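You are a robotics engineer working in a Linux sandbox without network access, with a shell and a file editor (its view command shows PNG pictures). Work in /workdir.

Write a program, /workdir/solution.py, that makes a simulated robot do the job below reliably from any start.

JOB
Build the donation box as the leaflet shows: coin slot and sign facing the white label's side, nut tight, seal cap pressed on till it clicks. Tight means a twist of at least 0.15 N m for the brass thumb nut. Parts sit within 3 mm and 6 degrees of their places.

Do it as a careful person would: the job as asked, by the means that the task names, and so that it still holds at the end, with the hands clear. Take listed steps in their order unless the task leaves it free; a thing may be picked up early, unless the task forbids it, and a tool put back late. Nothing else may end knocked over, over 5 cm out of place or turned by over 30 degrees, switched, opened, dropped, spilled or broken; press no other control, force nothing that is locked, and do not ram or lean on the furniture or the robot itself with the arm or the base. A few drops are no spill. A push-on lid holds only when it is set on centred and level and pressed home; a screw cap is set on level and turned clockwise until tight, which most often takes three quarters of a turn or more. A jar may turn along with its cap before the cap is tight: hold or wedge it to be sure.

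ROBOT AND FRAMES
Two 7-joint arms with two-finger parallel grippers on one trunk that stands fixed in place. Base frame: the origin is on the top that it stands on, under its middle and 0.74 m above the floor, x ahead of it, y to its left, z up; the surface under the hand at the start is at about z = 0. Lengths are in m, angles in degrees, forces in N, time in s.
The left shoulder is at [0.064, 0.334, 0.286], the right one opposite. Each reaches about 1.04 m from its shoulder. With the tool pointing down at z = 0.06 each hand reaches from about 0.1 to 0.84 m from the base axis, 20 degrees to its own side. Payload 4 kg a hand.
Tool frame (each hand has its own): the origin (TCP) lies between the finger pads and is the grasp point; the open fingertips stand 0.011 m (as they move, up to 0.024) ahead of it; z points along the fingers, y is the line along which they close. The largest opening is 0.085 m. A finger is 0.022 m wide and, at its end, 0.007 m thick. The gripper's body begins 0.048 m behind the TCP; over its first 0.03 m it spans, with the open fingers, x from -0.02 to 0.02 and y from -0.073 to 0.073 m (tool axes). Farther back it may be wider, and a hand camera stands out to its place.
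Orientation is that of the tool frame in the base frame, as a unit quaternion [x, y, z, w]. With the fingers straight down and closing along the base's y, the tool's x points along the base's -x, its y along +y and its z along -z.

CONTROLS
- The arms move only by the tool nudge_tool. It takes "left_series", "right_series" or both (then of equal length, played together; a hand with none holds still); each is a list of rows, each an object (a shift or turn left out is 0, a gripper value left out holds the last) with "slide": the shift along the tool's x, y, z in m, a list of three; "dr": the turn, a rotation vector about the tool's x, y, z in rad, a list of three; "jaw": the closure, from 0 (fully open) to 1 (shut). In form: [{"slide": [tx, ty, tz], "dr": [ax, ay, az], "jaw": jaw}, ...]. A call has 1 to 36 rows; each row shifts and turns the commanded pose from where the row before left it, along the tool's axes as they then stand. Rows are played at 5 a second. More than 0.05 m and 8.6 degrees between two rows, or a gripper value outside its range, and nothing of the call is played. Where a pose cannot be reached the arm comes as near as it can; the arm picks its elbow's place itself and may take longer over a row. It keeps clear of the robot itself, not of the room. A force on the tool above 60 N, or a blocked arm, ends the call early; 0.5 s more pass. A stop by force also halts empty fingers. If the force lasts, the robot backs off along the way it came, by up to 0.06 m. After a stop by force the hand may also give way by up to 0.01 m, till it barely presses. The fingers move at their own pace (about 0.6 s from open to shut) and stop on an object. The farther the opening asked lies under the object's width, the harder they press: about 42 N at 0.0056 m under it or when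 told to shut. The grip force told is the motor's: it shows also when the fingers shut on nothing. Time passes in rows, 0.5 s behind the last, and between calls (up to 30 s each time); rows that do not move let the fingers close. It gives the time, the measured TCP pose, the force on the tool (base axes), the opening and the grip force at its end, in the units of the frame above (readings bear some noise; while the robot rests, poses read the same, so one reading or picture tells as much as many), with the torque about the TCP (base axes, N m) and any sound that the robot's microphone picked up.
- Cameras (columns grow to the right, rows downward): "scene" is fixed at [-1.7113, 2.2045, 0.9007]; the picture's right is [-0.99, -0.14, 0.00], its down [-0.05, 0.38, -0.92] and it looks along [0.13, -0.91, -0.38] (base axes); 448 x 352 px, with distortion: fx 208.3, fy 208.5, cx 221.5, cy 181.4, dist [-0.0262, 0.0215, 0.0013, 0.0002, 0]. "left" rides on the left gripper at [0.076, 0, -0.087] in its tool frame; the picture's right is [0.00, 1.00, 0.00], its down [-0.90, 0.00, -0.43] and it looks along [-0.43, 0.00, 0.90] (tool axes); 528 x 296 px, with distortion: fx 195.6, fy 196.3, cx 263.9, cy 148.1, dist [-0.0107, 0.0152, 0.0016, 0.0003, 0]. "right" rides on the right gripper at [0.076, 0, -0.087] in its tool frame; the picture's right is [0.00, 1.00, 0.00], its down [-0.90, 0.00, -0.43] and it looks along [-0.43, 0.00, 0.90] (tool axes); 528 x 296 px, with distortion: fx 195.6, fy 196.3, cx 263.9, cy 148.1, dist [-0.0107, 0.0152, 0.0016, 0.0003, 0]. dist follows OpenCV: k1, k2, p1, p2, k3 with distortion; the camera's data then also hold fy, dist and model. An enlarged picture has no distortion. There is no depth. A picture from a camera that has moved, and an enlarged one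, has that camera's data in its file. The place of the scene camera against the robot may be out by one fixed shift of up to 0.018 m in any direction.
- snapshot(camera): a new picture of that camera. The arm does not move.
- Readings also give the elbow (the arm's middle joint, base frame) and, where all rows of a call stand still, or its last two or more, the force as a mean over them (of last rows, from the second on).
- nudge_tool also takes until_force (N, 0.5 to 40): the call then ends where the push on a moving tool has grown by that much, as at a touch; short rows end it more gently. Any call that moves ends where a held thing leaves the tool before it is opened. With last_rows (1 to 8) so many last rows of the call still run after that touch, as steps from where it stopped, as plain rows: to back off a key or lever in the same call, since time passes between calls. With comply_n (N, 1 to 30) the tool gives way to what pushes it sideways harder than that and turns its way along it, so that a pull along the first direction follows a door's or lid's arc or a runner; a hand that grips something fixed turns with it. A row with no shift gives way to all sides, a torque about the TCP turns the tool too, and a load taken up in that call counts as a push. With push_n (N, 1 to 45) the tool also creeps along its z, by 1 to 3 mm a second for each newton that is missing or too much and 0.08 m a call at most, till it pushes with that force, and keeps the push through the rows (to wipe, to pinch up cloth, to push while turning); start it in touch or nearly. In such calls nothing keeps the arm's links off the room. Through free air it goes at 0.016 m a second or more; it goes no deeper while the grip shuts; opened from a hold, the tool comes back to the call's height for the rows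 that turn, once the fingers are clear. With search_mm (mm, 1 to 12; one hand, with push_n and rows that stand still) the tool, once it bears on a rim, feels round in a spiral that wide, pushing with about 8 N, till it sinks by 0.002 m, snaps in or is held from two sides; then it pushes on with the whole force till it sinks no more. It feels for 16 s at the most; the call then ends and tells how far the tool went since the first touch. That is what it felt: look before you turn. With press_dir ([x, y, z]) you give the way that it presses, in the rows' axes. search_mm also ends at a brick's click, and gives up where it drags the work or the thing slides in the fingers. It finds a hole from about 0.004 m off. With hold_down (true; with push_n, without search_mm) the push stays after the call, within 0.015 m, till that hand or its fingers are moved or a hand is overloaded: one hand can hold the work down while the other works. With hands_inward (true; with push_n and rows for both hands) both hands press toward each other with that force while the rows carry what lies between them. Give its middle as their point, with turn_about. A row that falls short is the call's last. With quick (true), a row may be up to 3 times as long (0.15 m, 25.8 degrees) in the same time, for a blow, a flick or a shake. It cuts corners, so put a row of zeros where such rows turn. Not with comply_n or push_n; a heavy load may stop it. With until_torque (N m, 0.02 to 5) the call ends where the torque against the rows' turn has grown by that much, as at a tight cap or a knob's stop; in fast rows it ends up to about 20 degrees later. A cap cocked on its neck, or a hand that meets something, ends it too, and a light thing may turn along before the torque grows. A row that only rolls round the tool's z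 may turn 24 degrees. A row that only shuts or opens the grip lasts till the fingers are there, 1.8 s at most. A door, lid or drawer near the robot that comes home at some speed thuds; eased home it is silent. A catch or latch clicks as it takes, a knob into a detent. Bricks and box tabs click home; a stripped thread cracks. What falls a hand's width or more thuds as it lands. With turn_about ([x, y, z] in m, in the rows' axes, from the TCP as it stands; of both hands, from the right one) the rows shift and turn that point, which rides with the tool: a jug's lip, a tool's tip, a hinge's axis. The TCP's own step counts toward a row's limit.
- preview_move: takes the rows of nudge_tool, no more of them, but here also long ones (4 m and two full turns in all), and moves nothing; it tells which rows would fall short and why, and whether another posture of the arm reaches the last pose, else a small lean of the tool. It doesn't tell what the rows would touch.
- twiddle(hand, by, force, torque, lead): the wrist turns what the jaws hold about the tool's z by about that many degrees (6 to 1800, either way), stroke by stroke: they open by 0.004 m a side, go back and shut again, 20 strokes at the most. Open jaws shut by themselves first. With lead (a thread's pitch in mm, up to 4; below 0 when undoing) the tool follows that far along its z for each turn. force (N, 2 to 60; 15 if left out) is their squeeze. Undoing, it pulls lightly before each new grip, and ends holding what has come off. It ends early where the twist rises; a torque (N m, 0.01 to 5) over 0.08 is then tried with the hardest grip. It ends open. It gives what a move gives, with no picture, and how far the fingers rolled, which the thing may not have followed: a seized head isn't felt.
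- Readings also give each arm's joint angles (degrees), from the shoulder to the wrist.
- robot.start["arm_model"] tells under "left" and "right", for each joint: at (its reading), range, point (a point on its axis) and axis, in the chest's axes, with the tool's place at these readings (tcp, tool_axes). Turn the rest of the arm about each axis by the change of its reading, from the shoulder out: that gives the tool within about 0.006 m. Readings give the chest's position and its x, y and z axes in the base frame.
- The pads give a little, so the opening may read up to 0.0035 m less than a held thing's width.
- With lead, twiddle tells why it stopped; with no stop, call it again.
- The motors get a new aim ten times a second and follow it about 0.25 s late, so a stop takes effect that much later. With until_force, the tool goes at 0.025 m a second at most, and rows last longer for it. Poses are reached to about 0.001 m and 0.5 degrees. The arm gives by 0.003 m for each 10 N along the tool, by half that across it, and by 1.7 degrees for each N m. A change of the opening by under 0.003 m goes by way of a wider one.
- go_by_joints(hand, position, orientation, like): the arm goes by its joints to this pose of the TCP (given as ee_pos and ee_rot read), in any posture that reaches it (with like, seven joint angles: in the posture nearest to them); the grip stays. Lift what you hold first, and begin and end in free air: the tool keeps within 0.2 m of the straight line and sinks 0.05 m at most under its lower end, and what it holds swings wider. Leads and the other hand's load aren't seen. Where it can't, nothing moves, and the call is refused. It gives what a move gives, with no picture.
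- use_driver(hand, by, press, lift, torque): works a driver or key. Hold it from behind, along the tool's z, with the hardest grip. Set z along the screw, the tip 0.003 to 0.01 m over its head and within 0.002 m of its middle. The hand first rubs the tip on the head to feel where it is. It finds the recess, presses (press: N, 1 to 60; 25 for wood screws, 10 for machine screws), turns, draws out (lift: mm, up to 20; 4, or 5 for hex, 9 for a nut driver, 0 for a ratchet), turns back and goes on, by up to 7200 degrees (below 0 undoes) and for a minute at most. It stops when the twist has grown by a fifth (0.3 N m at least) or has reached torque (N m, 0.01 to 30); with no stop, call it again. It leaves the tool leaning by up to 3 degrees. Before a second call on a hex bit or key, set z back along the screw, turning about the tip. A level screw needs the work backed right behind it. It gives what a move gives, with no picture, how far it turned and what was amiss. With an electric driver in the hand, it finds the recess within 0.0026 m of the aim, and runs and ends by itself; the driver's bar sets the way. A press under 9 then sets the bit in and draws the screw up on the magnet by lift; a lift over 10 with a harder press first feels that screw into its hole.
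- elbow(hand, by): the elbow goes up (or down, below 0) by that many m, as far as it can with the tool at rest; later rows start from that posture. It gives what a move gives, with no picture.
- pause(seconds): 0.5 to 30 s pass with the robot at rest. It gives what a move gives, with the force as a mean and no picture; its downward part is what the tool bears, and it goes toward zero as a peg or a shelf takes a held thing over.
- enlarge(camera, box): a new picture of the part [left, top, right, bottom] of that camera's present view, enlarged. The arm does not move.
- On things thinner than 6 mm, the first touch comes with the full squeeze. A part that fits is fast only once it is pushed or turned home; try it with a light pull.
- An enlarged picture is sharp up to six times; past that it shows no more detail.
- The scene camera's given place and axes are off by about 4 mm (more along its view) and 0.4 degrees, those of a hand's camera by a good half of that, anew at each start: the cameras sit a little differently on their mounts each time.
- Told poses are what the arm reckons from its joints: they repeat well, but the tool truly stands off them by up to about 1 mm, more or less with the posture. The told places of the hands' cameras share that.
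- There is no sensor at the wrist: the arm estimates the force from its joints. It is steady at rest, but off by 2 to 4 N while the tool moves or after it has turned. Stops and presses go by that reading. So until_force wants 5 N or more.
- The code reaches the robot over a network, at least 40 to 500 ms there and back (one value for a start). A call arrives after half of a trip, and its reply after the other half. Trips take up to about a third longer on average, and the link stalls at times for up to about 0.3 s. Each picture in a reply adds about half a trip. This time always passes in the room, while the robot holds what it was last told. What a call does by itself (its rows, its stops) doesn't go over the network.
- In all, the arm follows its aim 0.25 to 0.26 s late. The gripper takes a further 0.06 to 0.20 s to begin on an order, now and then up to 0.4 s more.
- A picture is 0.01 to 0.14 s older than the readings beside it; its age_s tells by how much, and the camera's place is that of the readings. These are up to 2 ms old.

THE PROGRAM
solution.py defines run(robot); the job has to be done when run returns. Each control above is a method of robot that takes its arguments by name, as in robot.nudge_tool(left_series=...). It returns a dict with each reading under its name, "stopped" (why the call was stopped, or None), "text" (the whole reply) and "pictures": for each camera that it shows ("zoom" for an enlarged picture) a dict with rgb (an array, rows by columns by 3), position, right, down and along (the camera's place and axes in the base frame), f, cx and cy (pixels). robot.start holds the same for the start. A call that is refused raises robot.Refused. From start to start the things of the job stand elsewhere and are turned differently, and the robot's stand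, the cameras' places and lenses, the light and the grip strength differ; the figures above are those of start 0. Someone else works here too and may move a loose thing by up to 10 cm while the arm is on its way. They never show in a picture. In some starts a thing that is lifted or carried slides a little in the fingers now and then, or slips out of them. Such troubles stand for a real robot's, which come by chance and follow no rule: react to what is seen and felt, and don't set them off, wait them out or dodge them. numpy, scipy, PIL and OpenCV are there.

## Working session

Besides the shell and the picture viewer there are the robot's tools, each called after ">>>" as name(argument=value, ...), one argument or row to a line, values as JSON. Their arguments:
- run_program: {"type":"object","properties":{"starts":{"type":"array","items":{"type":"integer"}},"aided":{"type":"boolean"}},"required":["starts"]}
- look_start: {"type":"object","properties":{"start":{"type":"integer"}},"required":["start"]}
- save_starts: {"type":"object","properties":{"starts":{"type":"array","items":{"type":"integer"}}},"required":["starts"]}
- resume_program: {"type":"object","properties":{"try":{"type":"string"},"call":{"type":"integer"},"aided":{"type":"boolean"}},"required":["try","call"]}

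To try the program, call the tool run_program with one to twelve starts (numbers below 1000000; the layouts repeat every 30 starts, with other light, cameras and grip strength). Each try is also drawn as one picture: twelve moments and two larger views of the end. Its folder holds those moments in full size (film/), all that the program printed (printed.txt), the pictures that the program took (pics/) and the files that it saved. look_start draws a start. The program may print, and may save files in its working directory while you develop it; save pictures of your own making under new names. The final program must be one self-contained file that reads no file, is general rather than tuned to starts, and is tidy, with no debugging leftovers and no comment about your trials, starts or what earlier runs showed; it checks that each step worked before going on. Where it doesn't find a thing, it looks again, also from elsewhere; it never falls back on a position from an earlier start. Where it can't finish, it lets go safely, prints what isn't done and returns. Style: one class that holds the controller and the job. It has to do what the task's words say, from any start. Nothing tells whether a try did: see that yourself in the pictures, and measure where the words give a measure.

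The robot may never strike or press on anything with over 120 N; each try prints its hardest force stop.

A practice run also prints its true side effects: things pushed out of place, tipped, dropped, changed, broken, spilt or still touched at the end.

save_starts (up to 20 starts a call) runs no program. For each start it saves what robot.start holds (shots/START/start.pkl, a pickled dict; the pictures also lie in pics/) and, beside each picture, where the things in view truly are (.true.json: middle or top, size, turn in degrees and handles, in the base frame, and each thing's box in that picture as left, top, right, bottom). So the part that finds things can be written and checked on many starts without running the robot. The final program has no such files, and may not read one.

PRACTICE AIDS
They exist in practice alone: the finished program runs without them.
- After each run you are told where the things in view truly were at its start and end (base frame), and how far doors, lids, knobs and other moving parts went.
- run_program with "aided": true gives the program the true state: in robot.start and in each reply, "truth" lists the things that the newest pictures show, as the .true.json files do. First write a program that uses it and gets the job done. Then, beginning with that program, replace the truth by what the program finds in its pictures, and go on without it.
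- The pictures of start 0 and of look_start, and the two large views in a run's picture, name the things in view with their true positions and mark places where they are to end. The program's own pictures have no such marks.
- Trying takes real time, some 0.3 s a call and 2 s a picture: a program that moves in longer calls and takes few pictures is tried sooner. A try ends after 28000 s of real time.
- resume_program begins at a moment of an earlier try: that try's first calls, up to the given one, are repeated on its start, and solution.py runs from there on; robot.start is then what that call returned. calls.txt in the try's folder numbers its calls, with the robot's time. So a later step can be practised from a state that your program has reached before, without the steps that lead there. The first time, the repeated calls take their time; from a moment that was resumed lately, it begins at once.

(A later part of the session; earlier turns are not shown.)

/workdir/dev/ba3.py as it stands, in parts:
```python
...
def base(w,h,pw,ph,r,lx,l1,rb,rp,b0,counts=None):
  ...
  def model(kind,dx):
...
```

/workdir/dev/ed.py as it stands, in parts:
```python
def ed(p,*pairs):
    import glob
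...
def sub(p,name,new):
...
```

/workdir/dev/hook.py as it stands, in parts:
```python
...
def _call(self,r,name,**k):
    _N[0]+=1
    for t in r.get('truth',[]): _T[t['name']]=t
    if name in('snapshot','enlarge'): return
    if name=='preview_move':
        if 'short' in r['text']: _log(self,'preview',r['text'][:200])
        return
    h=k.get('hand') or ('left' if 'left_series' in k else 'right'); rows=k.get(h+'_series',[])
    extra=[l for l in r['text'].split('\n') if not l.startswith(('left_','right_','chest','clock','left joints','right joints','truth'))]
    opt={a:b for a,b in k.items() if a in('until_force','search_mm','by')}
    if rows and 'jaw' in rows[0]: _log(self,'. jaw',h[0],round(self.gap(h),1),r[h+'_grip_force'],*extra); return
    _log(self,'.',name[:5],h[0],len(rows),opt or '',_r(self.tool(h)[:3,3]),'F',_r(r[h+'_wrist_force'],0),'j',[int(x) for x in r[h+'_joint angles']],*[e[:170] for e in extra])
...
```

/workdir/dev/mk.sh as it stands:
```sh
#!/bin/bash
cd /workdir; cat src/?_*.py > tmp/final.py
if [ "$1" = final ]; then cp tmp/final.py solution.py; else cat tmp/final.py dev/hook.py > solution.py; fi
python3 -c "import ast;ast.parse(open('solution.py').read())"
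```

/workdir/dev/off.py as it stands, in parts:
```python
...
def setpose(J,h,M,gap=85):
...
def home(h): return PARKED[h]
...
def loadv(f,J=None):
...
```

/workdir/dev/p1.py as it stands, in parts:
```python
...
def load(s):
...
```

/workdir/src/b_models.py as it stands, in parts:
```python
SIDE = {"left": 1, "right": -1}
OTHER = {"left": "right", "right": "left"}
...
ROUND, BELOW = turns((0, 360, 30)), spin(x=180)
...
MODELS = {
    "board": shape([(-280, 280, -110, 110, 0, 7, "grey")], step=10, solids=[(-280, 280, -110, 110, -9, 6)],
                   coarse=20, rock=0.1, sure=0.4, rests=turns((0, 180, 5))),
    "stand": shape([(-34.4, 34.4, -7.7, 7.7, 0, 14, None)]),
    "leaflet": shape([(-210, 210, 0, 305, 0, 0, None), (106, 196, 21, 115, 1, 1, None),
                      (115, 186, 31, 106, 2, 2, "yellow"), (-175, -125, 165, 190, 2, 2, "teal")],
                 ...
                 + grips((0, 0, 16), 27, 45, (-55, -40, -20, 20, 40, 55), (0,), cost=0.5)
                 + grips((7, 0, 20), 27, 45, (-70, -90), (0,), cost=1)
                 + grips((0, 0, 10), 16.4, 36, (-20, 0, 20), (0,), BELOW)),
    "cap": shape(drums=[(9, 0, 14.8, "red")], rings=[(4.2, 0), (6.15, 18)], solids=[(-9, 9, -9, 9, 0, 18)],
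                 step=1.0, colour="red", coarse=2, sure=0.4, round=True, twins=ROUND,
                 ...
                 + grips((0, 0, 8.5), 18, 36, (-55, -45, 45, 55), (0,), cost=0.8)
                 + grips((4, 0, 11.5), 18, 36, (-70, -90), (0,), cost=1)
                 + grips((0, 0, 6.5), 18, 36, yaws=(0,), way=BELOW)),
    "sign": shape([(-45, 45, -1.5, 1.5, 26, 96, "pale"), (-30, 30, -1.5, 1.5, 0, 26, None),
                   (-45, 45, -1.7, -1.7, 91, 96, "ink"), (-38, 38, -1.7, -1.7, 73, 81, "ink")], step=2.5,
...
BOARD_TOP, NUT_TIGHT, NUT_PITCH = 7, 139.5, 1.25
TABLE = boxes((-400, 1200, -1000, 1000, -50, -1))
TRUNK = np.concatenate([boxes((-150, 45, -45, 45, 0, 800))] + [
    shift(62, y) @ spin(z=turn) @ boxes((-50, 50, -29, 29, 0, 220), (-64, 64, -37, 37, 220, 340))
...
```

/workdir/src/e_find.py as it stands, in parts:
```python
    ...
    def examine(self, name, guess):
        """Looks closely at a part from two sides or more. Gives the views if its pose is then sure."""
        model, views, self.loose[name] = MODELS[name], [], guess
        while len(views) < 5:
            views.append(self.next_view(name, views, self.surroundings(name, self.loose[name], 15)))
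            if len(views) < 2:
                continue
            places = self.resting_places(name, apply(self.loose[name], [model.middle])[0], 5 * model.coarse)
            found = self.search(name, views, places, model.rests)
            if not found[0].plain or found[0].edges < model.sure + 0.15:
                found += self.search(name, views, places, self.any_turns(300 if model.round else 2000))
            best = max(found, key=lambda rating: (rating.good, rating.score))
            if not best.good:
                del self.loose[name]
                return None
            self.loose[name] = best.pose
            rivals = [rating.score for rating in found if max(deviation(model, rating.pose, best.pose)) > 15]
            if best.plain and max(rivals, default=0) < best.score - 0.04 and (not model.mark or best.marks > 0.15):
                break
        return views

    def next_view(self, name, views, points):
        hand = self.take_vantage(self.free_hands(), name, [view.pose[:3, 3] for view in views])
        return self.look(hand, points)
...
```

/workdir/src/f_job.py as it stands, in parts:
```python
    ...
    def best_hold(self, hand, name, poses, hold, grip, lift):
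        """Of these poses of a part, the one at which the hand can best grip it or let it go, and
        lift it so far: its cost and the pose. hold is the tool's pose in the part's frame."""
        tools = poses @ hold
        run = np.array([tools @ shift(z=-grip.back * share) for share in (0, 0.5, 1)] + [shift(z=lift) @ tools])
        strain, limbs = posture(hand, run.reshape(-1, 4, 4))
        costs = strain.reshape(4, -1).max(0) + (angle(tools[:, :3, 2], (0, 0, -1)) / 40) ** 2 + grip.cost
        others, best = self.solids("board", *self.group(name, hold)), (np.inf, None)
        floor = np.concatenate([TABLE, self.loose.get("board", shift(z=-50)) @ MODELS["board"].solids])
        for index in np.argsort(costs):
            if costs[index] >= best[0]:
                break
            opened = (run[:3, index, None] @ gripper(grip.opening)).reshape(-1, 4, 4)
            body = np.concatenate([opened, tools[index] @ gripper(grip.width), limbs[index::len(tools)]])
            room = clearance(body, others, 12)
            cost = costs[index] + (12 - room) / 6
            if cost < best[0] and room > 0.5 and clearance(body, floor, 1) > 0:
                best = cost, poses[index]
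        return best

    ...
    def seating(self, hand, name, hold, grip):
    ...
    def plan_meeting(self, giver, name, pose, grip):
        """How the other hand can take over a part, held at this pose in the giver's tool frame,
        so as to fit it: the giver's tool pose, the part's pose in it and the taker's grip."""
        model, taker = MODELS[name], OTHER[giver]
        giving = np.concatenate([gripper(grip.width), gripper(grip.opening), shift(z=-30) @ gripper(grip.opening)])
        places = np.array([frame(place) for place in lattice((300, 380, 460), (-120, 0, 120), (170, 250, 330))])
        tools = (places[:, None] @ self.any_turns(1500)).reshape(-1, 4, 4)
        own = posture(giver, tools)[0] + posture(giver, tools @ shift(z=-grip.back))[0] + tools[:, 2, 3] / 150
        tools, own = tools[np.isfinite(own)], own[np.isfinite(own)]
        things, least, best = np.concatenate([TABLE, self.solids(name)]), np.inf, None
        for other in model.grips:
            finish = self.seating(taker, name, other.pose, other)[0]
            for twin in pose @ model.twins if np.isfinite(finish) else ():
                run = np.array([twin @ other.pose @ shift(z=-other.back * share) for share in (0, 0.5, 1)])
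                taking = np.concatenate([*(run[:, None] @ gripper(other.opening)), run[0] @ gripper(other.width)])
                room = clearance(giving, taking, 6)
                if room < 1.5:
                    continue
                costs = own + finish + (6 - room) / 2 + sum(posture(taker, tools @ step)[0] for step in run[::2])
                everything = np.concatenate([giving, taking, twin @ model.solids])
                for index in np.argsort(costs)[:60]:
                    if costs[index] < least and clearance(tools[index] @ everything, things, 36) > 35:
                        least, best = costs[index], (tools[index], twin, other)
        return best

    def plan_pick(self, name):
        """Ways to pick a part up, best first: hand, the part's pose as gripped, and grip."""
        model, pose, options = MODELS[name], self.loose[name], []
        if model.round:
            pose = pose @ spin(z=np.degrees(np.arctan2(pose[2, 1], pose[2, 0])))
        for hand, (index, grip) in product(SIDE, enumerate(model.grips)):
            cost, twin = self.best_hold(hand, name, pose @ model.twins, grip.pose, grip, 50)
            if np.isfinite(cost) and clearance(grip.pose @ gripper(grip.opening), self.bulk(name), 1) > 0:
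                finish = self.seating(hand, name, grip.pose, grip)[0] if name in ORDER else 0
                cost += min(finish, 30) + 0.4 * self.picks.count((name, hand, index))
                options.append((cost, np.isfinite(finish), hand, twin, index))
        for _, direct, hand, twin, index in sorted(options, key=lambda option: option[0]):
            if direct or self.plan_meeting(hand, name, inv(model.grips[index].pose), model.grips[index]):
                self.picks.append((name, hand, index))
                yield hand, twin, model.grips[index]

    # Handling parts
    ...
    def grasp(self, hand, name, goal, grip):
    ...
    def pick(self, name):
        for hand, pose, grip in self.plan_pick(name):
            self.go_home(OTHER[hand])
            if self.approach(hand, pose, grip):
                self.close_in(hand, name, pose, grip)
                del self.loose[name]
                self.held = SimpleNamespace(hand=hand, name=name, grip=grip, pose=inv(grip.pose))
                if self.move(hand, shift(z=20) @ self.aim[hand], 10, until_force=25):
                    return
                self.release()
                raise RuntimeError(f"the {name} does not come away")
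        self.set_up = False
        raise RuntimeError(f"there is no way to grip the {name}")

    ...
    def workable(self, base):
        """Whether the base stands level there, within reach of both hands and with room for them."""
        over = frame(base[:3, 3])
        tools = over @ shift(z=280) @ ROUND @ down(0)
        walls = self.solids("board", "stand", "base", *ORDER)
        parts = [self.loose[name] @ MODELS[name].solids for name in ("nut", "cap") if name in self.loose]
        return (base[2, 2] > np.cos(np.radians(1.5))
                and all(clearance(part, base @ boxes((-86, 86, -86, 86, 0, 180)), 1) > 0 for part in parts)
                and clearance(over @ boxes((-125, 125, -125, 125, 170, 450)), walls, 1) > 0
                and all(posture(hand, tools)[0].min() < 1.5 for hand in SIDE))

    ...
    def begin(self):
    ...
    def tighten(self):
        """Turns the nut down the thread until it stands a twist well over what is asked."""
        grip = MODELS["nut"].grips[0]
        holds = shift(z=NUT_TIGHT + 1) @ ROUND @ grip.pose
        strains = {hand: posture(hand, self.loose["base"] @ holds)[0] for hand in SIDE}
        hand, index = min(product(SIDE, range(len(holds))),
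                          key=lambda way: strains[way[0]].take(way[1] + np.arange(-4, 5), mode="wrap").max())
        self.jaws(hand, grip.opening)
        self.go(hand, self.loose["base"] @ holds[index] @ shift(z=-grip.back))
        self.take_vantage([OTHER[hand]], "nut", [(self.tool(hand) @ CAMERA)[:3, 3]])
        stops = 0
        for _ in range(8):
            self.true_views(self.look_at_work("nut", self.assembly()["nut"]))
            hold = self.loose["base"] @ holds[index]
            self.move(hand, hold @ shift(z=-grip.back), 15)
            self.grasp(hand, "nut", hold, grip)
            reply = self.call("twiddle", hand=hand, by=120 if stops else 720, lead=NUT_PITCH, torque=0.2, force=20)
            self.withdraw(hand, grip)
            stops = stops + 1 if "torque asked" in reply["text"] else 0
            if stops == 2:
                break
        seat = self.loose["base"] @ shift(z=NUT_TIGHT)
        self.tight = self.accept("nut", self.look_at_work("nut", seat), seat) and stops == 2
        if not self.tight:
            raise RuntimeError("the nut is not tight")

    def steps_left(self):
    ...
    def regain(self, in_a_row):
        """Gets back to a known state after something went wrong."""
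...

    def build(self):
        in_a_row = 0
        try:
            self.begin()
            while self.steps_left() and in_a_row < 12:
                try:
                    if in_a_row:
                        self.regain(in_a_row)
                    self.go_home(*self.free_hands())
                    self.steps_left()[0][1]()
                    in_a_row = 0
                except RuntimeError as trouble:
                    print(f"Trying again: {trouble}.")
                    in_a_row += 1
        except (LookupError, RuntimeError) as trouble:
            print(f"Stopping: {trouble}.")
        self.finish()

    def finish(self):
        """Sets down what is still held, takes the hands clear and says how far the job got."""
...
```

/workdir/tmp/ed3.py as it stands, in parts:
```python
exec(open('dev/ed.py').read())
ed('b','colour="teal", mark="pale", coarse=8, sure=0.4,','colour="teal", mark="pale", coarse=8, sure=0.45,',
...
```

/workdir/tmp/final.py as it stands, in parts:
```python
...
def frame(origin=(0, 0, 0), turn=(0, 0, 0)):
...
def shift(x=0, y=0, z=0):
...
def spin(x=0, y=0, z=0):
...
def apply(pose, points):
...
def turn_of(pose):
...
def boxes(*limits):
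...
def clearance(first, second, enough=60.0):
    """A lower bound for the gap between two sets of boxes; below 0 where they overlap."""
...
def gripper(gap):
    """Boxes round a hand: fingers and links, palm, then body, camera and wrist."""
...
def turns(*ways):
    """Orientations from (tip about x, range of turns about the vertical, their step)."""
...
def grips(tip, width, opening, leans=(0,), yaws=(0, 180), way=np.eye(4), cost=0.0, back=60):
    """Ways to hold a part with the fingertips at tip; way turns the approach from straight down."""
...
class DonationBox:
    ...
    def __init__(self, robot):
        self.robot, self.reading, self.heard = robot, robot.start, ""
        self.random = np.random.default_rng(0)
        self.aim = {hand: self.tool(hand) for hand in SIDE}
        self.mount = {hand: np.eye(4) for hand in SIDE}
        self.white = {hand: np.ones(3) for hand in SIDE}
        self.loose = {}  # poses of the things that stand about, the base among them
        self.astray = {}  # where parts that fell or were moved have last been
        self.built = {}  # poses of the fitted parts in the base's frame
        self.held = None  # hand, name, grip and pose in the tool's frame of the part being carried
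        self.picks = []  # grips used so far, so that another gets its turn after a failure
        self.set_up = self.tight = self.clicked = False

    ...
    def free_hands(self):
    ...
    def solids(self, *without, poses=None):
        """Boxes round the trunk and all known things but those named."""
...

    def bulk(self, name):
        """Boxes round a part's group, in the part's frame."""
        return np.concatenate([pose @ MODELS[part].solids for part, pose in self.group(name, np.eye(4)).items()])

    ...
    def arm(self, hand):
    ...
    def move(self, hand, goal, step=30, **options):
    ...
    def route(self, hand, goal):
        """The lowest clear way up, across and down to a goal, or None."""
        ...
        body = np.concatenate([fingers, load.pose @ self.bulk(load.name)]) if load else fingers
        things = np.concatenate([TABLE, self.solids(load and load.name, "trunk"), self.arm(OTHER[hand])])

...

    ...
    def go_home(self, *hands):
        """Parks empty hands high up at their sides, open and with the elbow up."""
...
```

```bash
cd /workdir && grep -n -B4 "!! " runs/030_start11/log.txt | cut -c1-260 | sed 's/\.0\([],]\)/\1/g; s/  */ /g'; grep -B3 "!! " runs/030_start29/log.txt | cut -c1-200| sed 's/  */ /g'; for s in 13 11 29 24; do echo == $s; grep "twidd\| nut \[" runs/030_start$s/log.txt | sed 's/ j \[[^]]*\]//; s/  */ /g; s/, /,/g' | cut -c1-170; done
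```

```text
241- 408.0 #190 rate nut e0.62 c0.97 m0.00 s0.8 =1.11 at[286, -141, 160] t98.9 ERR[0.6, 3.3, -1.8] y0.4 t-1.1
242- 408.0 #190 in hand [1.9, 0.1, 2.1] [0.2, -0.9, 0]
243- 409.4 #191 . jaw r 45.2 0.1
244- 415.4 #193 . nudge r 27 [291.5, -277.4, 209.1] F [3, 2, -7] j [-42, 47, 5, 125, -42, 88, -72] the right forearm leant on something, up to 34 N stops so far: 1 stopped in row 23 (right hand): the arm was blocked (forearm on something outside); th
245: 415.4 #193 !! approach the right hand was held up on its way
--
260- 437.0 #207 rate nut e0.59 c0.91 m0.00 s0.8 =1.04 at[296, -145, 153] t104.9 ERR[1.5, 2.2, -1] y-0.4 t-1.1
261- 437.0 #207 in hand [1.3, 0.2, 2.7] [0, -0.9, 0]
262- 438.4 #208 . jaw r 45.2 0.0 stops so far: 1
263- 442.9 #210 . nudge r 22 [304.2, -272.7, 188] F [2, 3, -6] j [-42, 48, 1, 123, -42, 84, -47] the right forearm leant on something, up to 57 N hardest press of base, trunk or arm so far: 54 N stops so far: 2 stopped in row 19 (right hand): the a
264: 442.9 #210 !! approach the right hand was held up on its way
--
339- 588.5 #274 nut [([0.477, 0.032, 0.096], -18.0), ([0.477, 0.032, 0.165], 147.0)] M -0.07
340- 588.5 #276 rate base+case+lid+nut e0.53 c0.99 m0.45 s0.9 =1.16 at[476, 32, 97] t0.0 ERR[-0.5, 0.2, 0.7] y-0.2 t0.0
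341- 591.7 #277 . nudge r 23 [476.7, 32.1, 246.1] F [-0, 1, -4] j [72, 71, 113, 69, -79, 117, -175] right hand out of reach, approached as far as the arm can: row 6 (row 6: joint 6, 7 at its end (1 is at the shoulder); short by 0.001 m and 7.0 degrees)
342- 592.5 #278 . nudge r 18 [476.3, 30.9, 246.2] F [0, 1, -5] j [72, 71, 113, 69, -79, 117, -175] right hand out of reach, approached as far as the arm can: row 1 (row 1: joint 6, 7 at its end (1 is at the shoulder); short by 0.001 m and 7.0 degrees) 
343: 592.5 #278 !! tighten the right hand was held up
--
372- 704.8 #308 nut [([0.477, 0.032, 0.096], -18.0), ([0.477, 0.032, 0.162], 147.0)] M 0.07
373- 704.8 #310 rate base+case+lid+nut e0.52 c0.98 m0.45 s0.9 =1.14 at[477, 32, 97] t0.0 ERR[-0.5, -0.1, 0.7] y-0.2 t0.0
374- 708.0 #311 . nudge r 23 [475.9, 32, 245.8] F [1, 4, -4] j [72, 71, 113, 69, -79, 117, -175] right hand out of reach, approached as far as the arm can: row 6 (row 6: joint 6, 7 at its end (1 is at the shoulder); short by 0.001 m and 6.0 degrees) 
375- 708.8 #312 . nudge r 18 [476.1, 31.6, 245.8] F [2, 3, -4] j [72, 71, 113, 69, -79, 117, -175] right hand out of reach, approached as far as the arm can: row 1 (row 1: joint 6, 7 at its end (1 is at the shoulder); short by 0.001 m and 7.0 degrees) 
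376: 708.8 #312 !! tighten the right hand was held up
 627.8 #265 approach right True lean 0.0 grip [0.0, 0.0, 34.0] [0.0, -0.0, -1.0]
 627.8 #265 > close_in right cap
 627.8 #266 rate cap e0.05 c0.08 m0.00 s1.0 =0.09 BAD at[586.0, -444.0, 3.0] t0.5 ERR[-74.0, -1.3, -6.0] y-0.2 t0.5
 627.8 #266 !! close_in the cap is not where it was
== 13
 395.7 #199 . twidd r 0 {'by': 720} [299.7,60.6,184.4] F [-1.0,1.0,-3.0] fingers rolled: 720.0 strokes: 5
 398.0 #202 nut [([0.3,0.06,0.096],-90.0),([0.3,0.06,0.165],150.0)] M -0.23
 461.3 #211 . twidd r 0 {'by': 720} [299.2,59.6,185.0] F [0.0,1.0,-2.0] fingers rolled: 720.0 strokes: 5
 464.0 #214 nut [([0.3,0.06,0.096],-90.0),([0.3,0.06,0.162],151.0)] M -0.05
 525.5 #222 . twidd r 0 {'by': 720} [299.2,59.5,184.7] F [-3.0,4.0,-2.0] fingers rolled: 720.0 strokes: 5
 528.4 #225 nut [([0.3,0.06,0.096],-90.0),([0.3,0.06,0.16],152.0)] M -0.16
 554.0 #233 . twidd r 0 {'by': 720} [299.2,60.1,188.7] F [-2.0,1.0,0.0] fingers rolled: 27.0 strokes: 2 stopped: the twist at the wrist rose to the torque asked for
 556.5 #236 nut [([0.3,0.06,0.096],-90.0),([0.3,0.06,0.16],130.0)] M -0.06
 575.4 #243 . twidd r 0 {'by': 120} [299.1,59.8,187.7] F [-2.0,1.0,0.0] fingers rolled: 2.0 strokes: 2 stopped: the twist at the wrist rose to the torque asked for
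 578.1 #246 nut [([0.3,0.06,0.096],-90.0),([0.3,0.06,0.16],129.0)] M -0.2
TRUE brass thumb nut [0.3,0.06,0.16] 129.0 0 [0.147,0.173]
== 11
 585.9 #271 . twidd r 0 {'by': 720} [477.4,32.7,186.0] F [-0.0,3.0,-2.0] hardest press of base,trunk or arm so far: 54 N stops so far: 2 fingers rolled: 720.0 strokes: 5
 588.5 #274 nut [([0.477,0.032,0.096],-18.0),([0.477,0.032,0.165],147.0)] M -0.07
 702.3 #305 . twidd r 0 {'by': 720} [476.9,32.7,186.2] F [0.0,2.0,-2.0] hardest press of base,trunk or arm so far: 54 N stops so far: 2 fingers rolled: 720.0 strokes: 5
 704.8 #308 nut [([0.477,0.032,0.096],-18.0),([0.477,0.032,0.162],147.0)] M 0.07
 818.1 #339 . twidd r 0 {'by': 720} [476.8,31.9,186.2] F [2.0,2.0,-1.0] hardest press of base,trunk or arm so far: 54 N stops so far: 2 fingers rolled: 720.0 strokes: 5
 820.7 #342 nut [([0.477,0.032,0.096],-18.0),([0.477,0.032,0.16],147.0)] M 0.24
 842.7 #349 . twidd r 0 {'by': 720} [476.0,32.0,188.1] F [-1.0,0.0,1.0] hardest press of base,trunk or arm so far: 54 N stops so far: 2 fingers rolled: 12.0 strokes: 2 st
 845.3 #352 nut [([0.477,0.032,0.096],-18.0),([0.477,0.032,0.16],131.0)] M -0.09
 863.7 #359 . twidd r 0 {'by': 120} [478.4,33.3,187.8] F [1.0,1.0,1.0] hardest press of base,trunk or arm so far: 54 N stops so far: 2 fingers rolled: 2.0 strokes: 2 stop
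 866.1 #362 nut [([0.477,0.032,0.096],-18.0),([0.477,0.032,0.16],130.0)] M 0.08
TRUE brass thumb nut [0.477,0.032,0.16] 130.0 0 [0.147,0.173]
== 29
 422.1 #206 . twidd r 0 {'by': 720} [314.3,-154.4,184.7] F [1.0,-0.0,-1.0] fingers rolled: 720.0 strokes: 6
 424.6 #209 nut [([0.314,-0.155,0.096],-138.0),([0.314,-0.155,0.165],176.0)] M 0.01
 489.0 #216 . twidd r 0 {'by': 720} [314.0,-155.0,184.4] F [0.0,1.0,-1.0] fingers rolled: 720.0 strokes: 6
 491.3 #219 nut [([0.314,-0.155,0.096],-138.0),([0.314,-0.155,0.162],175.0)] M -0.04
 555.6 #226 . twidd r 0 {'by': 720} [314.3,-154.8,185.1] F [1.0,-0.0,-3.0] fingers rolled: 720.0 strokes: 6
 558.1 #229 nut [([0.314,-0.155,0.096],-138.0),([0.314,-0.155,0.16],176.0)] M -0.26
 575.6 #236 . twidd r 0 {'by': 720} [313.7,-155.3,188.1] F [-1.0,1.0,-2.0] fingers rolled: 11.0 strokes: 2 stopped: the twist at the wrist rose to the torque asked for
 578.1 #239 nut [([0.314,-0.155,0.096],-138.0),([0.314,-0.155,0.16],160.0)] M -0.08
 596.2 #246 . twidd r 0 {'by': 120} [314.4,-155.0,187.7] F [2.0,0.0,2.0] fingers rolled: 2.0 strokes: 2 stopped: the twist at the wrist rose to the torque asked for
 598.5 #249 nut [([0.314,-0.155,0.096],-138.0),([0.314,-0.155,0.16],164.0)] M -0.01
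TRUE brass thumb nut [0.314,-0.155,0.16] 164.0 0 [0.147,0.173]
== 24
 778.6 #306 . twidd l 0 {'by': 720} [292.0,-81.9,186.2] F [0.0,-12.0,9.0] fingers rolled: 720.0 strokes: 5
 781.9 #309 nut [([0.292,-0.082,0.096],-175.0),([0.292,-0.082,0.165],-144.0)] M 0.23
 909.3 #340 . twidd l 0 {'by': 720} [291.8,-81.6,186.3] F [0.0,-10.0,8.0] fingers rolled: 720.0 strokes: 5
 912.6 #343 nut [([0.292,-0.082,0.096],-175.0),([0.292,-0.082,0.162],-144.0)] M 0.18
1039.6 #373 . twidd l 0 {'by': 720} [291.5,-81.6,187.1] F [0.0,-10.0,6.0] fingers rolled: 720.0 strokes: 5
1043.0 #376 nut [([0.292,-0.082,0.096],-174.0),([0.292,-0.082,0.16],-145.0)] M 0.13
1135.0 #406 . twidd l 0 {'by': 720} [292.1,-82.3,187.8] F [-2.0,0.0,-1.0] fingers rolled: 32.0 strokes: 2 stopped: the twist at the wrist rose to the torque asked for
1138.1 #409 nut [([0.292,-0.082,0.096],-174.0),([0.292,-0.082,0.16],-165.0)] M -0.17
1159.7 #416 . twidd l 0 {'by': 120} [291.2,-81.3,188.2] F [-2.0,-2.0,2.0] fingers rolled: 2.0 strokes: 2 stopped: the twist at the wrist rose to the torque asked for
1162.9 #419 nut [([0.292,-0.082,0.096],-174.0),([0.292,-0.082,0.16],-167.0)] M -0.22
```

View /workdir/runs/030_start11/film.png

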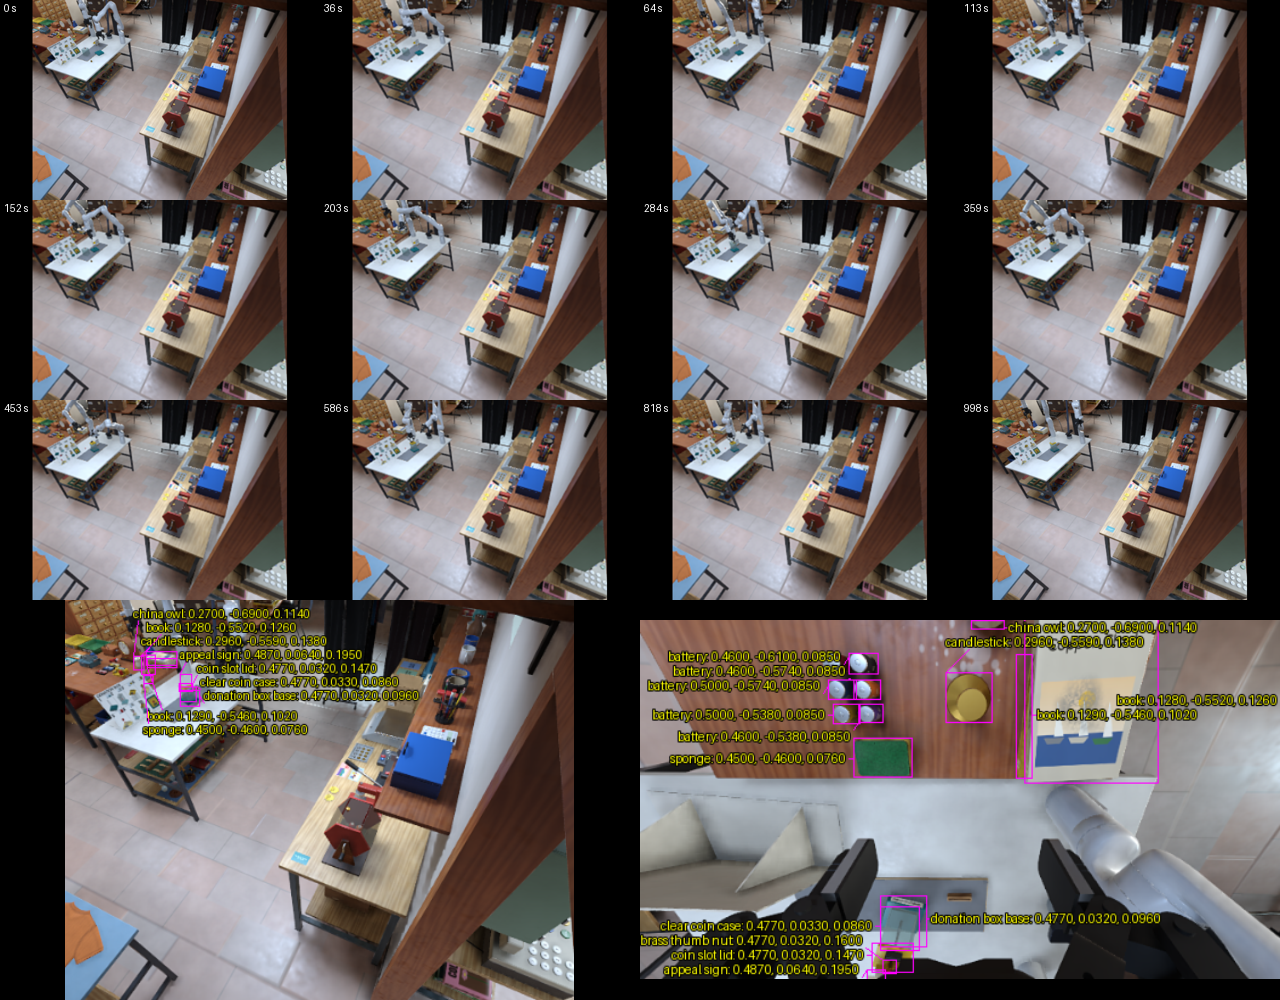

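```bash
cd /workdir && python3 - <<'EOF'
import glob,json,numpy as np,pickle
own=('donation','coin','appeal','thumb','seal','grey work')
for s in range(30):
    seen={}
    for f in glob.glob(f'shots/{s}/pics/*.true.json'):
        t=json.load(open(f)); t=t if isinstance(t,list) else t.get('things',t)
        for o in t: seen[o['name']+str(o.get('centre'))]=o
    for f in glob.glob(f'runs/0*_start{s}/v0[0-4]*.pkl')[:40:6]:
        for o in pickle.load(open(f,'rb'))['truth'].values(): seen[o['name']+str(o.get('centre'))]=o
    b=[o for o in seen.values() if 'grey work' in o['name']][0]
    oth=[o for o in seen.values() if not any(k in o['name'] for k in own)]
    print(s,np.round(b['centre'][:2],2).tolist(),b['yaw'],sorted({(o['name'][:7],*np.round(o['centre'][:2],2).tolist(),o['foot_top_z'][1]) for o in oth},key=lambda x:-x[3])[:3])
EOF
```

```text
Traceback (most recent call last):
  File "<stdin>", line 12, in <module>
KeyError: 'foot_top_z'
```

```bash
cd /workdir && python3 - <<'EOF'
import glob,json,numpy as np,pickle
own=('donation','coin','appeal','thumb','seal','grey work')
for s in range(30):
    seen={}
    for f in glob.glob(f'shots/{s}/pics/*.true.json'):
        t=json.load(open(f)); t=t if isinstance(t,list) else t.get('things',t)
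        for o in t: seen[o['name']+str(o.get('centre'))]=o
    for f in sorted(glob.glob(f'runs/0*_start{s}/v0[0-4]*.pkl'))[-14::4]:
        for o in pickle.load(open(f,'rb'))['truth'].values(): seen[o['name']+str(o.get('centre'))]=o
    b=[o for o in seen.values() if 'grey work' in o['name']][0]; a=np.radians(b['yaw']); R=np.array([[np.cos(a),np.sin(a)],[-np.sin(a),np.cos(a)]])
    oth=[o for o in seen.values() if not any(k in o['name'] for k in own) and 'centre' in o]
    loc=lambda o:np.round(R@(np.array(o['centre'][:2])-b['centre'][:2]),2).tolist()
    top=lambda o:o.get('foot_top_z',[0,o['centre'][2]])[1]
    parts=np.array([loc(o) for o in seen.values() if any(k in o['name'] for k in ('coin','thumb','seal','box base'))])
    lf=[loc(o) for o in seen.values() if 'leaflet' in o['name']]
    print(s,np.round(b['centre'][:2],2).tolist(),b['yaw'],'parts',parts.min(0),parts.max(0),'leaf',lf[:1],*[(o['name'][:6],loc(o),top(o)) for o in ([min(oth,key=lambda o:abs(loc(o)[1])),max(oth,key=top)] if oth else [])])
EOF
```

```text
0 [0.34, -0.09] -90.0 parts [-0.24 -0.16] [0.23 0.12] leaf [[-0.26, 0.26]] ('sponge', [0.06, 0.48], 0.076) ('candle', [0.21, 0.57], 0.215)
1 [0.28, -0.09] -90.0 parts [-0.13 -0.17] [0.22 0.02] leaf [[-0.25, 0.26]] ('sponge', [0.06, 0.48], 0.076) ('sponge', [0.06, 0.48], 0.076)
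2 [0.41, 0.02] -180.0 parts [-0.24 -0.17] [0.05 0.01] leaf [[-0.28, 0.28]] ('sponge', [0.06, 0.48], 0.076) ('sponge', [0.06, 0.48], 0.076)
3 [0.24, -0.04] -90.0 parts [-0.2  -0.14] [0.13 0.13] leaf [[-0.26, 0.28]] ('sponge', [0.06, 0.48], 0.076) ('candle', [0.21, 0.58], 0.215)
4 [0.34, 0.06] -90.0 parts [-0.13 -0.04] [0.24 0.15] leaf [[-0.11, 0.28]]
5 [0.34, -0.04] -90.0 parts [-0.16 -0.17] [0.22 0.14] leaf [[-0.24, 0.27]] ('sponge', [0.06, 0.48], 0.076) ('candle', [0.21, 0.57], 0.215)
6 [0.31, -0.08] -89.0 parts [-0.21 -0.18] [ 0.14 -0.04] leaf [[-0.25, 0.25]] ('sponge', [0.03, 0.45], 0.076) ('sponge', [0.03, 0.45], 0.076)
7 [0.29, -0.09] -90.0 parts [-0.13 -0.16] [0.26 0.02] leaf [[-0.26, 0.28]] ('sponge', [0.06, 0.47], 0.076) ('candle', [0.21, 0.57], 0.215)
8 [0.28, -0.04] -90.0 parts [-0.19 -0.17] [0.13 0.18] leaf [[-0.25, 0.29]] ('sponge', [0.06, 0.48], 0.076) ('sponge', [0.06, 0.48], 0.076)
9 [0.34, -0.14] -90.0 parts [-0.04 -0.16] [ 0.25 -0.03] leaf [[-0.29, 0.26]]
10 [0.24, 0.0] -89.0 parts [-0.13 -0.04] [0.22 0.02] leaf [[-0.28, 0.27]] ('sponge', [0.06, 0.47], 0.076) ('candle', [0.21, 0.57], 0.215)
11 [0.51, 0.02] 180.0 parts [-0.26 -0.18] [0.24 0.18] leaf [[-0.31, 0.26]] ('sponge', [0.06, 0.48], 0.076) ('candle', [0.21, 0.58], 0.215)
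12 [0.51, 0.02] -180.0 parts [-0.25 -0.15] [0.25 0.01] leaf [[-0.14, 0.28]]
13 [0.34, 0.06] -90.0 parts [-0.13 -0.16] [0.26 0.15] leaf [[-0.19, 0.29]] ('sponge', [0.06, 0.48], 0.076) ('candle', [0.21, 0.57], 0.215)
14 [0.34, -0.09] -90.0 parts [-0.13 -0.16] [0.16 0.02] leaf [[-0.16, 0.25]]
15 [0.51, 0.02] -180.0 parts [-0.14 -0.17] [0.22 0.14] leaf [] ('sponge', [0.06, 0.48], 0.076) ('candle', [0.21, 0.58], 0.215)
16 [0.51, 0.02] -180.0 parts [-0.26 -0.17] [0.21 0.13] leaf []
17 [0.28, -0.09] -90.0 parts [-0.13 -0.03] [-0.    0.02] leaf [[-0.3, 0.26]] ('sponge', [0.06, 0.48], 0.076) ('sponge', [0.06, 0.48], 0.076)
18 [0.34, -0.09] -90.0 parts [-0.26 -0.16] [0.18 0.02] leaf [[-0.22, 0.28]] ('sponge', [0.06, 0.48], 0.076) ('candle', [0.21, 0.57], 0.215)
19 [0.28, -0.09] -90.0 parts [-0.13 -0.17] [0.23 0.02] leaf [[-0.18, 0.28]] ('sponge', [0.06, 0.48], 0.076) ('sponge', [0.06, 0.48], 0.076)
20 [0.3, 0.0] -87.0 parts [-0.2  -0.17] [ 0.13 -0.04] leaf [[-0.13, 0.27]] ('sponge', [0.08, 0.46], 0.076) ('sponge', [0.08, 0.46], 0.076)
21 [0.34, -0.04] -90.0 parts [-0.23 -0.17] [0.01 0.02] leaf [[-0.19, 0.25]] ('sponge', [0.06, 0.48], 0.076) ('candle', [0.21, 0.57], 0.215)
22 [0.34, -0.04] -90.0 parts [-0.16 -0.16] [0.17 0.02] leaf [[-0.28, 0.26]] ('sponge', [0.06, 0.48], 0.076) ('candle', [0.21, 0.57], 0.215)
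23 [0.34, -0.04] -90.0 parts [-0.13 -0.16] [0.21 0.15] leaf [[-0.28, 0.25]]
24 [0.34, -0.04] -90.0 parts [-0.17 -0.16] [0.22 0.02] leaf [[-0.22, 0.26]] ('sponge', [0.06, 0.48], 0.076) ('candle', [0.21, 0.57], 0.215)
25 [0.34, -0.09] -90.0 parts [-0.24 -0.15] [0.14 0.01] leaf [[-0.22, 0.27]]
26 [0.34, -0.1] -90.0 parts [-0.13 -0.17] [0.14 0.02] leaf [[-0.31, 0.26]] ('sponge', [0.05, 0.47], 0.076) ('candle', [0.2, 0.57], 0.215)
27 [0.41, 0.02] -180.0 parts [-0.26 -0.15] [0.2  0.14] leaf [[-0.2, 0.28]]
28 [0.34, -0.14] -90.0 parts [-0.25 -0.17] [0.12 0.12] leaf [[-0.13, 0.27]]
29 [0.3, -0.21] 135.0 parts [-0.37 -0.17] [0.2  0.02] leaf [[-0.31, 0.26]]
```

```bash
cd /workdir && cat > tmp/q8.py <<'EOF'
exec(open('dev/off.py').read())
J,v,d=loadv('runs/030_start7/v208.pkl')
for h in SIDE: setpose(J,h,home(h))
J.aim={h:J.tool(h) for h in SIDE}
name='nut'; model=MODELS[name]; pose=J.loose[name]; print(pose, J.loose['base'][:3,3])
pose = pose @ spin(z=np.degrees(np.arctan2(pose[2, 1], pose[2, 0])))
for hand in SIDE:
  for i,g in enumerate(model.grips):
    c,t=J.best_hold(hand,name,pose@model.twins,g.pose,g,50); f=J.seating(hand,name,g.pose,g)[0]
    tool=pose@g.pose
    print(hand,i,g.pose[:3,3].round(),g.pose[:3,2].round(2),'pick',round(c,1),'seat',round(f,1),'self',round(clearance(g.pose@gripper(g.opening),J.bulk(name),9),1), (J.plan_meeting(hand,name,inv(g.pose),g) is not None) if np.isfinite(c) else '')
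EOF
python3 tmp/q8.py
```

```text
[[  0.95   0.     0.31 228.6 ]
 [  0.31  -0.01  -0.95  -8.28]
 [  0.     1.    -0.01  21.53]
 [  0.     0.     0.     1.  ]] [ 319.5  -120.72    7.  ]
left 0 [ 0.  0. 40.] [ 0. -0. -1.] pick inf seat 0.6 self 9.0 
left 1 [-20.   0.  30.] [ 0.82 -0.   -0.57] pick inf seat 4.8 self 9.0 
left 2 [-15.   0.  34.] [ 0.64 -0.   -0.77] pick inf seat 2.9 self 9.0 
left 3 [-8.  0. 39.] [ 0.34 -0.   -0.94] pick inf seat 1.3 self 9.0 
left 4 [ 8.  0. 39.] [-0.34 -0.   -0.94] pick inf seat 1.4 self 9.0 
left 5 [15.  0. 34.] [-0.64 -0.   -0.77] pick inf seat 3.2 self 9.0 
left 6 [20.  0. 30.] [-0.82 -0.   -0.57] pick inf seat 4.4 self 9.0 
left 7 [-16.   0.  28.] [ 0.94 -0.   -0.34] pick inf seat 6.5 self 9.0 
left 8 [-17.   0.  20.] [ 1. -0. -0.] pick inf seat inf self 9.0 
left 9 [ -8.  -0. -13.] [0.34 0.   0.94] pick inf seat inf self 4.6 
left 10 [  0.  -0. -14.] [0. 0. 1.] pick inf seat inf self 5.3 
left 11 [  8.  -0. -13.] [-0.34  0.    0.94] pick inf seat inf self 4.6 
right 0 [ 0.  0. 40.] [ 0. -0. -1.] pick inf seat 0.5 self 9.0 
right 1 [-20.   0.  30.] [ 0.82 -0.   -0.57] pick inf seat 5.3 self 9.0 
right 2 [-15.   0.  34.] [ 0.64 -0.   -0.77] pick inf seat 3.5 self 9.0 
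right 3 [-8.  0. 39.] [ 0.34 -0.   -0.94] pick inf seat 1.4 self 9.0 
right 4 [ 8.  0. 39.] [-0.34 -0.   -0.94] pick inf seat 1.5 self 9.0 
right 5 [15.  0. 34.] [-0.64 -0.   -0.77] pick inf seat 2.9 self 9.0 
right 6 [20.  0. 30.] [-0.82 -0.   -0.57] pick inf seat 4.5 self 9.0 
right 7 [-16.   0.  28.] [ 0.94 -0.   -0.34] pick inf seat 7.8 self 9.0 
right 8 [-17.   0.  20.] [ 1. -0. -0.] pick inf seat inf self 9.0 
right 9 [ -8.  -0. -13.] [0.34 0.   0.94] pick inf seat inf self 4.6 
right 10 [  0.  -0. -14.] [0. 0. 1.] pick inf seat inf self 5.3 
right 11 [  8.  -0. -13.] [-0.34  0.    0.94] pick inf seat inf self 4.6 
```

```bash
cd /workdir && grep -n -B2 -A9 "#306 " runs/030_start24/log.txt | sed 's/\.0\([],]\)/\1/g; s/  */ /g; s/, /,/g' | cut -c1-250 | head -16; grep "!! " runs/030_start24/log.txt | head -8 | cut -c1-120;  grep -B3 -A3 "#271 " runs/030_start11/log.txt | sed 's/\.0\([],]\)/\1/g; s/  */ /g; s/, /,/g' | cut -c1-130
```

```text
350- 727.6 #304 . nudge l 5 {'until_force': 8} [291.7,-81.8,188.1] F [0,-2,1] j [32,36,-47,90,28,65,-30]
351- 729.5 #305 . jaw l 26.9 28.1
352: 778.6 #306 . twidd l 0 {'by': 720} [292,-81.9,186.2] F [0,-12,9] j [25,45,-64,89,42,73,138] fingers rolled: 720.0 strokes: 5
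353- 780.0 #307 . jaw l 44.9 0.0
354- 781.9 #308 . nudge l 5 [291.3,-82.4,246.2] F [2,-8,7] j [24,41,-67,83,38,80,141]
355- 781.9 #309 nut [([0.292,-0.082,0.096],-175.0),([0.292,-0.082,0.165],-144.0)] M 0.23
356- 781.9 #311 rate base+case+lid+nut e0.56 c0.99 m0.44 s0.9 =1.19 at[291,-82,97] t0.0 ERR[-1.4,-0.2,0.8] y0.6 t0.0
357- 786.9 #312 . nudge l 23 [290,-81.8,246.6] F [2,-13,11] j [27,74,-116,83,74,117,175] left hand out of reach,approached as far as the arm can: row 8 (row 8: joint 6,7 at its end (1 is at the shoulder); short by 0.001 m and 3.0 degrees)
358- 788.0 #313 . nudge l 16 [288.8,-81.9,246.5] F [1,-13,10] j [27,73,-116,84,74,117,175] left hand out of reach,approached as far as the arm can: row 1 (row 1: joint 6,7 at its end (1 is at the shoulder); short by 0.001 m and 7.0 degrees)
359- 788.0 #313 !! tighten the left hand was held up
360- 788.0 #313 > regain 1
361- 789.1 #314 . nudge l 4 [288.3,-80.6,256.8] F [1,-12,11] j [27,72,-116,83,74,117,175] left hand out of reach,approached as far as the arm can: row 1 (row 1: joint 6,7 at its end (1 is at the shoulder); short by 0.023 m and 0.0 degrees)
 151.4 #64    !! put_down the base has left the fingers
 386.1 #157   !! insert the lid has left the fingers
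 499.9 #199   !! pick the lid has left the fingers
 788.0 #313  !! tighten the left hand was held up
 918.8 #347  !! tighten the left hand was held up
1049.1 #380  !! tighten the left hand was held up
1186.7 #432   !! pick there is no way to grip the cap
1237.3 #449   !! pick there is no way to grip the cap
 533.1 #268 . nudge r 1 [476.8,35.1,238.3] F [-0,2,-0] j [22,42,-39,66,25,79,-16] hardest press of base,trunk or arm so far: 54 N 
 535.7 #269 . nudge r 6 {'until_force': 8} [477.4,34.7,188.2] F [-3,0,0] j [21,44,-38,72,26,72,-18] hardest press of base,trunk or
 536.9 #270 . jaw r 26.0 24.4 hardest press of base,trunk or arm so far: 54 N stops so far: 2
 585.9 #271 . twidd r 0 {'by': 720} [477.4,32.7,186] F [-0,3,-2] j [57,40,31,74,-20,70,-164] hardest press of base,trunk or arm so
 586.9 #272 . jaw r 45.2 0.2 hardest press of base,trunk or arm so far: 54 N stops so far: 2
 588.5 #273 . nudge r 5 [477.5,32.7,246.2] F [-2,-0,-5] j [57,37,32,68,-19,79,-165] hardest press of base,trunk or arm so far: 54 
 588.5 #274 nut [([0.477,0.032,0.096],-18.0),([0.477,0.032,0.165],147.0)] M -0.07
```

```bash
cd /workdir && cat > tmp/ed4.py <<'EOF'
exec(open('dev/ed.py').read())
ed('b','''                 + grips((7, 0, 20), 27, 45, (-70, -90), (0,), cost=1)
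                 + grips((0, 0, 10), 16.4, 36, (-20, 0, 20), (0,), BELOW)),
''','''                 + grips((0, 0, 10), 16.4, 36, (-45, -20, 0, 20, 45), (0,), BELOW)
                 + [grip for x in (-1, 1) for grip in
                    grips((7 * x, 0, 20), 27, 45, (-70 * x, -90 * x), (0,), cost=1)
                    + grips((4 * x, 0, 0.5), 16.4, 36, (-90 * x,), (0,), cost=1)]),
''','''                 + grips((4, 0, 11.5), 18, 36, (-70, -90), (0,), cost=1)
                 + grips((0, 0, 6.5), 18, 36, yaws=(0,), way=BELOW)),
''','''                 + grips((0, 0, 6.5), 18, 36, (-45, 0, 45), (0,), BELOW)
                 + [grip for x in (-1, 1) for grip in
                    grips((4 * x, 0, 11.5), 18, 36, (-70 * x, -90 * x), (0,), cost=1)
                    + grips((4 * x, 0, -3.5), 18, 36, (-90 * x,), (0,), cost=1)]),
''','''TRUNK = np''','''# Other things may stand beyond the space round the board, so the arms stay high out there.
FENCE = turns((0, 360, 180))[:, None] @ boxes((600, 2000, -2000, 2000, 0, 260), (-600, 600, 390, 2000, 0, 260))
TRUNK = np''')
ed('c','''    def bulk(self, name):''','''    def ground(self):
        """Boxes round the table and the board, and round the space that is not known to be free."""
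        if "board" not in self.loose:
            return TABLE
        return np.concatenate([TABLE, *(self.loose["board"] @ part for part in (MODELS["board"].solids, *FENCE))])

    def bulk(self, name):''','np.concatenate([TABLE, self.solids(load and load.name, "trunk"), self.arm(OTHER[hand])])',
'np.concatenate([self.ground(), self.solids(load and load.name, "trunk"), self.arm(OTHER[hand])])',
'''        self.set_up = self.tight''','''        self.room = 86  # how far from the rod the nut and the cap have to lie
        self.set_up = self.tight''')
ed('f','''        floor = np.concatenate([TABLE, self.loose.get("board", shift(z=-50)) @ MODELS["board"].solids])
''','','clearance(body, floor, 1)','clearance(body, self.ground(), 1)',
'np.concatenate([TABLE, self.solids(name)]), np.inf','np.concatenate([self.ground(), self.solids(name)]), np.inf',
'''                for index in np.argsort(costs)[:60]:
                    if costs[index] < least and clearance(tools[index] @ everything, things, 36) > 35:
                        least, best = costs[index], (tools[index], twin, other)
''','''                for index in np.argsort(costs)[:200]:
                    if costs[index] < least and clearance(tools[index] @ everything, things, 36) > 35:
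                        least, best = costs[index], (tools[index], twin, other)
''',
'''        for _, direct, hand, twin, index in sorted(options, key=lambda option: option[0]):
            if direct or self.plan_meeting(hand, name, inv(model.grips[index].pose), model.grips[index]):
                self.picks.append((name, hand, index))
                yield hand, twin, model.grips[index]
''','''        options.sort(key=lambda option: option[0])
        for last_resort, (_, direct, hand, twin, index) in product((False, True), options):
            grip = model.grips[index]
            if last_resort != bool(direct or self.plan_meeting(hand, name, inv(grip.pose), grip)):
                self.picks.append((name, hand, index))
                yield hand, twin, grip
''','''        self.set_up = False
        raise RuntimeError(f"there is no way to grip''','''        self.set_up, self.room = False, self.room + 35
        raise RuntimeError(f"there is no way to grip''',
'''        parts = [self.loose[name] @ MODELS[name].solids for name in ("nut", "cap") if name in self.loose]
''','''        small = [self.loose[name][:2, 3] for name in ("nut", "cap") if name in self.loose]
''','''all(clearance(part, base @ boxes((-86, 86, -86, 86, 0, 180)), 1) > 0 for part in parts)''',
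'''all(np.abs((place - base[:2, 3]) @ base[:2, :2]).max() > self.room for place in small)''',
'''            hold = self.loose["base"] @ holds[index]
            self.move(hand, hold @ shift(z=-grip.back), 15)
            self.grasp(hand, "nut", hold, grip)
''','''            hold = frame((self.loose["base"] @ holds[0])[:3, 3], turn_of(self.aim[hand]))
            self.grasp(hand, "nut", hold, grip)
''')
ed('c','self.room = 86','self.room = 98')
sub('f','build','''
    def build(self):
        setbacks = in_a_row = 0
        try:
            self.begin()
            while self.steps_left() and setbacks < 16:
                try:
                    if in_a_row:
                        self.regain(in_a_row)
                    self.go_home(*self.free_hands())
                    self.steps_left()[0][1]()
                    in_a_row = 0
                except RuntimeError as trouble:
                    print(f"Setback: {trouble}.")
                    setbacks, in_a_row = setbacks + 1, in_a_row + 1
        except (LookupError, RuntimeError) as trouble:
            print(f"Stopping: {trouble}.")
        self.finish()
''')
ed('e','''                break
        return views

    def next_view''','''                break
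        self.loose[name] = self.rested(name, self.loose[name])
        return views

    def rested(self, name, pose):
        """A pose raised or lowered by a few mm, so that the part just touches the table or the board."""
        points = apply(pose, MODELS[name].points)
        if "board" in self.loose:
            points[(np.abs(apply(inv(self.loose["board"]), points)[:, :2]) < (277, 107)).all(1), 2] -= BOARD_TOP
        air = points[:, 2].min()
        return shift(z=-air) @ pose if abs(air) < 6 else pose

    def next_view''')
ed('dev/hook.py','''    _N[0]+=1
''','''    _N[0]+=1
    if r.get('clock',0)>1700: raise SystemError('dev time limit')
''',"'left joints',","'head pan','stops so far','left joints',")
EOF
python3 tmp/ed4.py; dev/mk.sh; python3 tmp/q8.py | grep -v "pick inf"; cat dev/o3.py; cat dev/o3.py | head -0; ls data | head -2
```

```text
[[  0.95   0.     0.31 228.6 ]
 [  0.31  -0.01  -0.95  -8.28]
 [  0.     1.    -0.01  21.53]
 [  0.     0.     0.     1.  ]] [ 319.5  -120.72    7.  ]
left 14 [20.  0.  1.] [-1. -0. -0.] pick 2.0 seat inf self 4.6 True
right 13 [17.  0. 20.] [-1. -0. -0.] pick 1.8 seat inf self 9.0 False
right 14 [20.  0.  1.] [-1. -0. -0.] pick 1.1 seat inf self 4.6 True
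exec(open('dev/off.py').read())
for s in map(int,sys.argv[1:]):
    t=pickle.load(open(f'data/s{s}.pkl','rb'))[1]; J=new(); t0=time.time()
    J.loose={k:truepose(t,k) for k in KEY}; J.loose['stand']=J.loose['sign']; out=f'{s}:'
    if not J.workable(J.loose['base']) or T(t,'base')['tilt']>1:
        h,p,g=next(J.plan_pick('base')); fp=J.free_places('base',frame(turn=turn_of(J.loose['base']))); out+=f' move {h[0]} to {fp[0][:2,3].round() if fp else None}'
        if fp: J.loose['base']=fp[0]
    for k in ORDER:
        o=next((o for o in J.plan_pick(k) if (setpose(J,o[0],home(o[0]),o[2].opening),J.aim.update({h:home(h) for h in SIDE}),J.route(o[0],o[1]@o[2].pose@shift(z=-o[2].back)))[2] is not None),None)
        if o is None: out+=f' | {k} NONE'
        else:
            h,p,g=o; c,seat=J.seating(h,k,g.pose,g); ln=lambda M:int(round(angle(M[:3,2],(0,0,-1))))
            setpose(J,h,home(h),g.opening); J.aim[h]=home(h); r1=J.route(h,p@g.pose@shift(z=-g.back)); 
            out+=f" | {k} {h[0]}{MODELS[k].grips.index(g) if 0 else [x is g for x in MODELS[k].grips].index(True)} {ln(p@g.pose)} c{J.best_hold(h,k,p[None],g.pose,g,50)[0]:.1f}/{c:.1f} r{len(r1) if r1 is not None else 'NO'}"
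            J.aim[h]=shift(z=20)@p@g.pose; setpose(J,h,J.aim[h],g.width); del J.loose[k]; J.held=SimpleNamespace(hand=h,name=k,grip=g,pose=inv(g.pose))
            goal=seat@shift(z=MODELS[k].stops[0])@g.pose if seat is not None else J.plan_meeting(h,k,inv(g.pose),g)[0]
            r2=J.route(h,goal); out+=f"/{len(r2) if r2 is not None else 'NO'}"+('' if seat is not None else f' meet{goal[:3,3]} {ln(goal)}')
            J.held=None; setpose(J,h,home(h))
        J.loose.pop(k,None); J.built[k]=inv(J.loose['base'])@J.seats(k)[0]@shift(z=-7*(k=='nut'))
    print(out,f'{time.time()-t0:.0f}s',flush=True)
s0.pkl
s1.pkl
```

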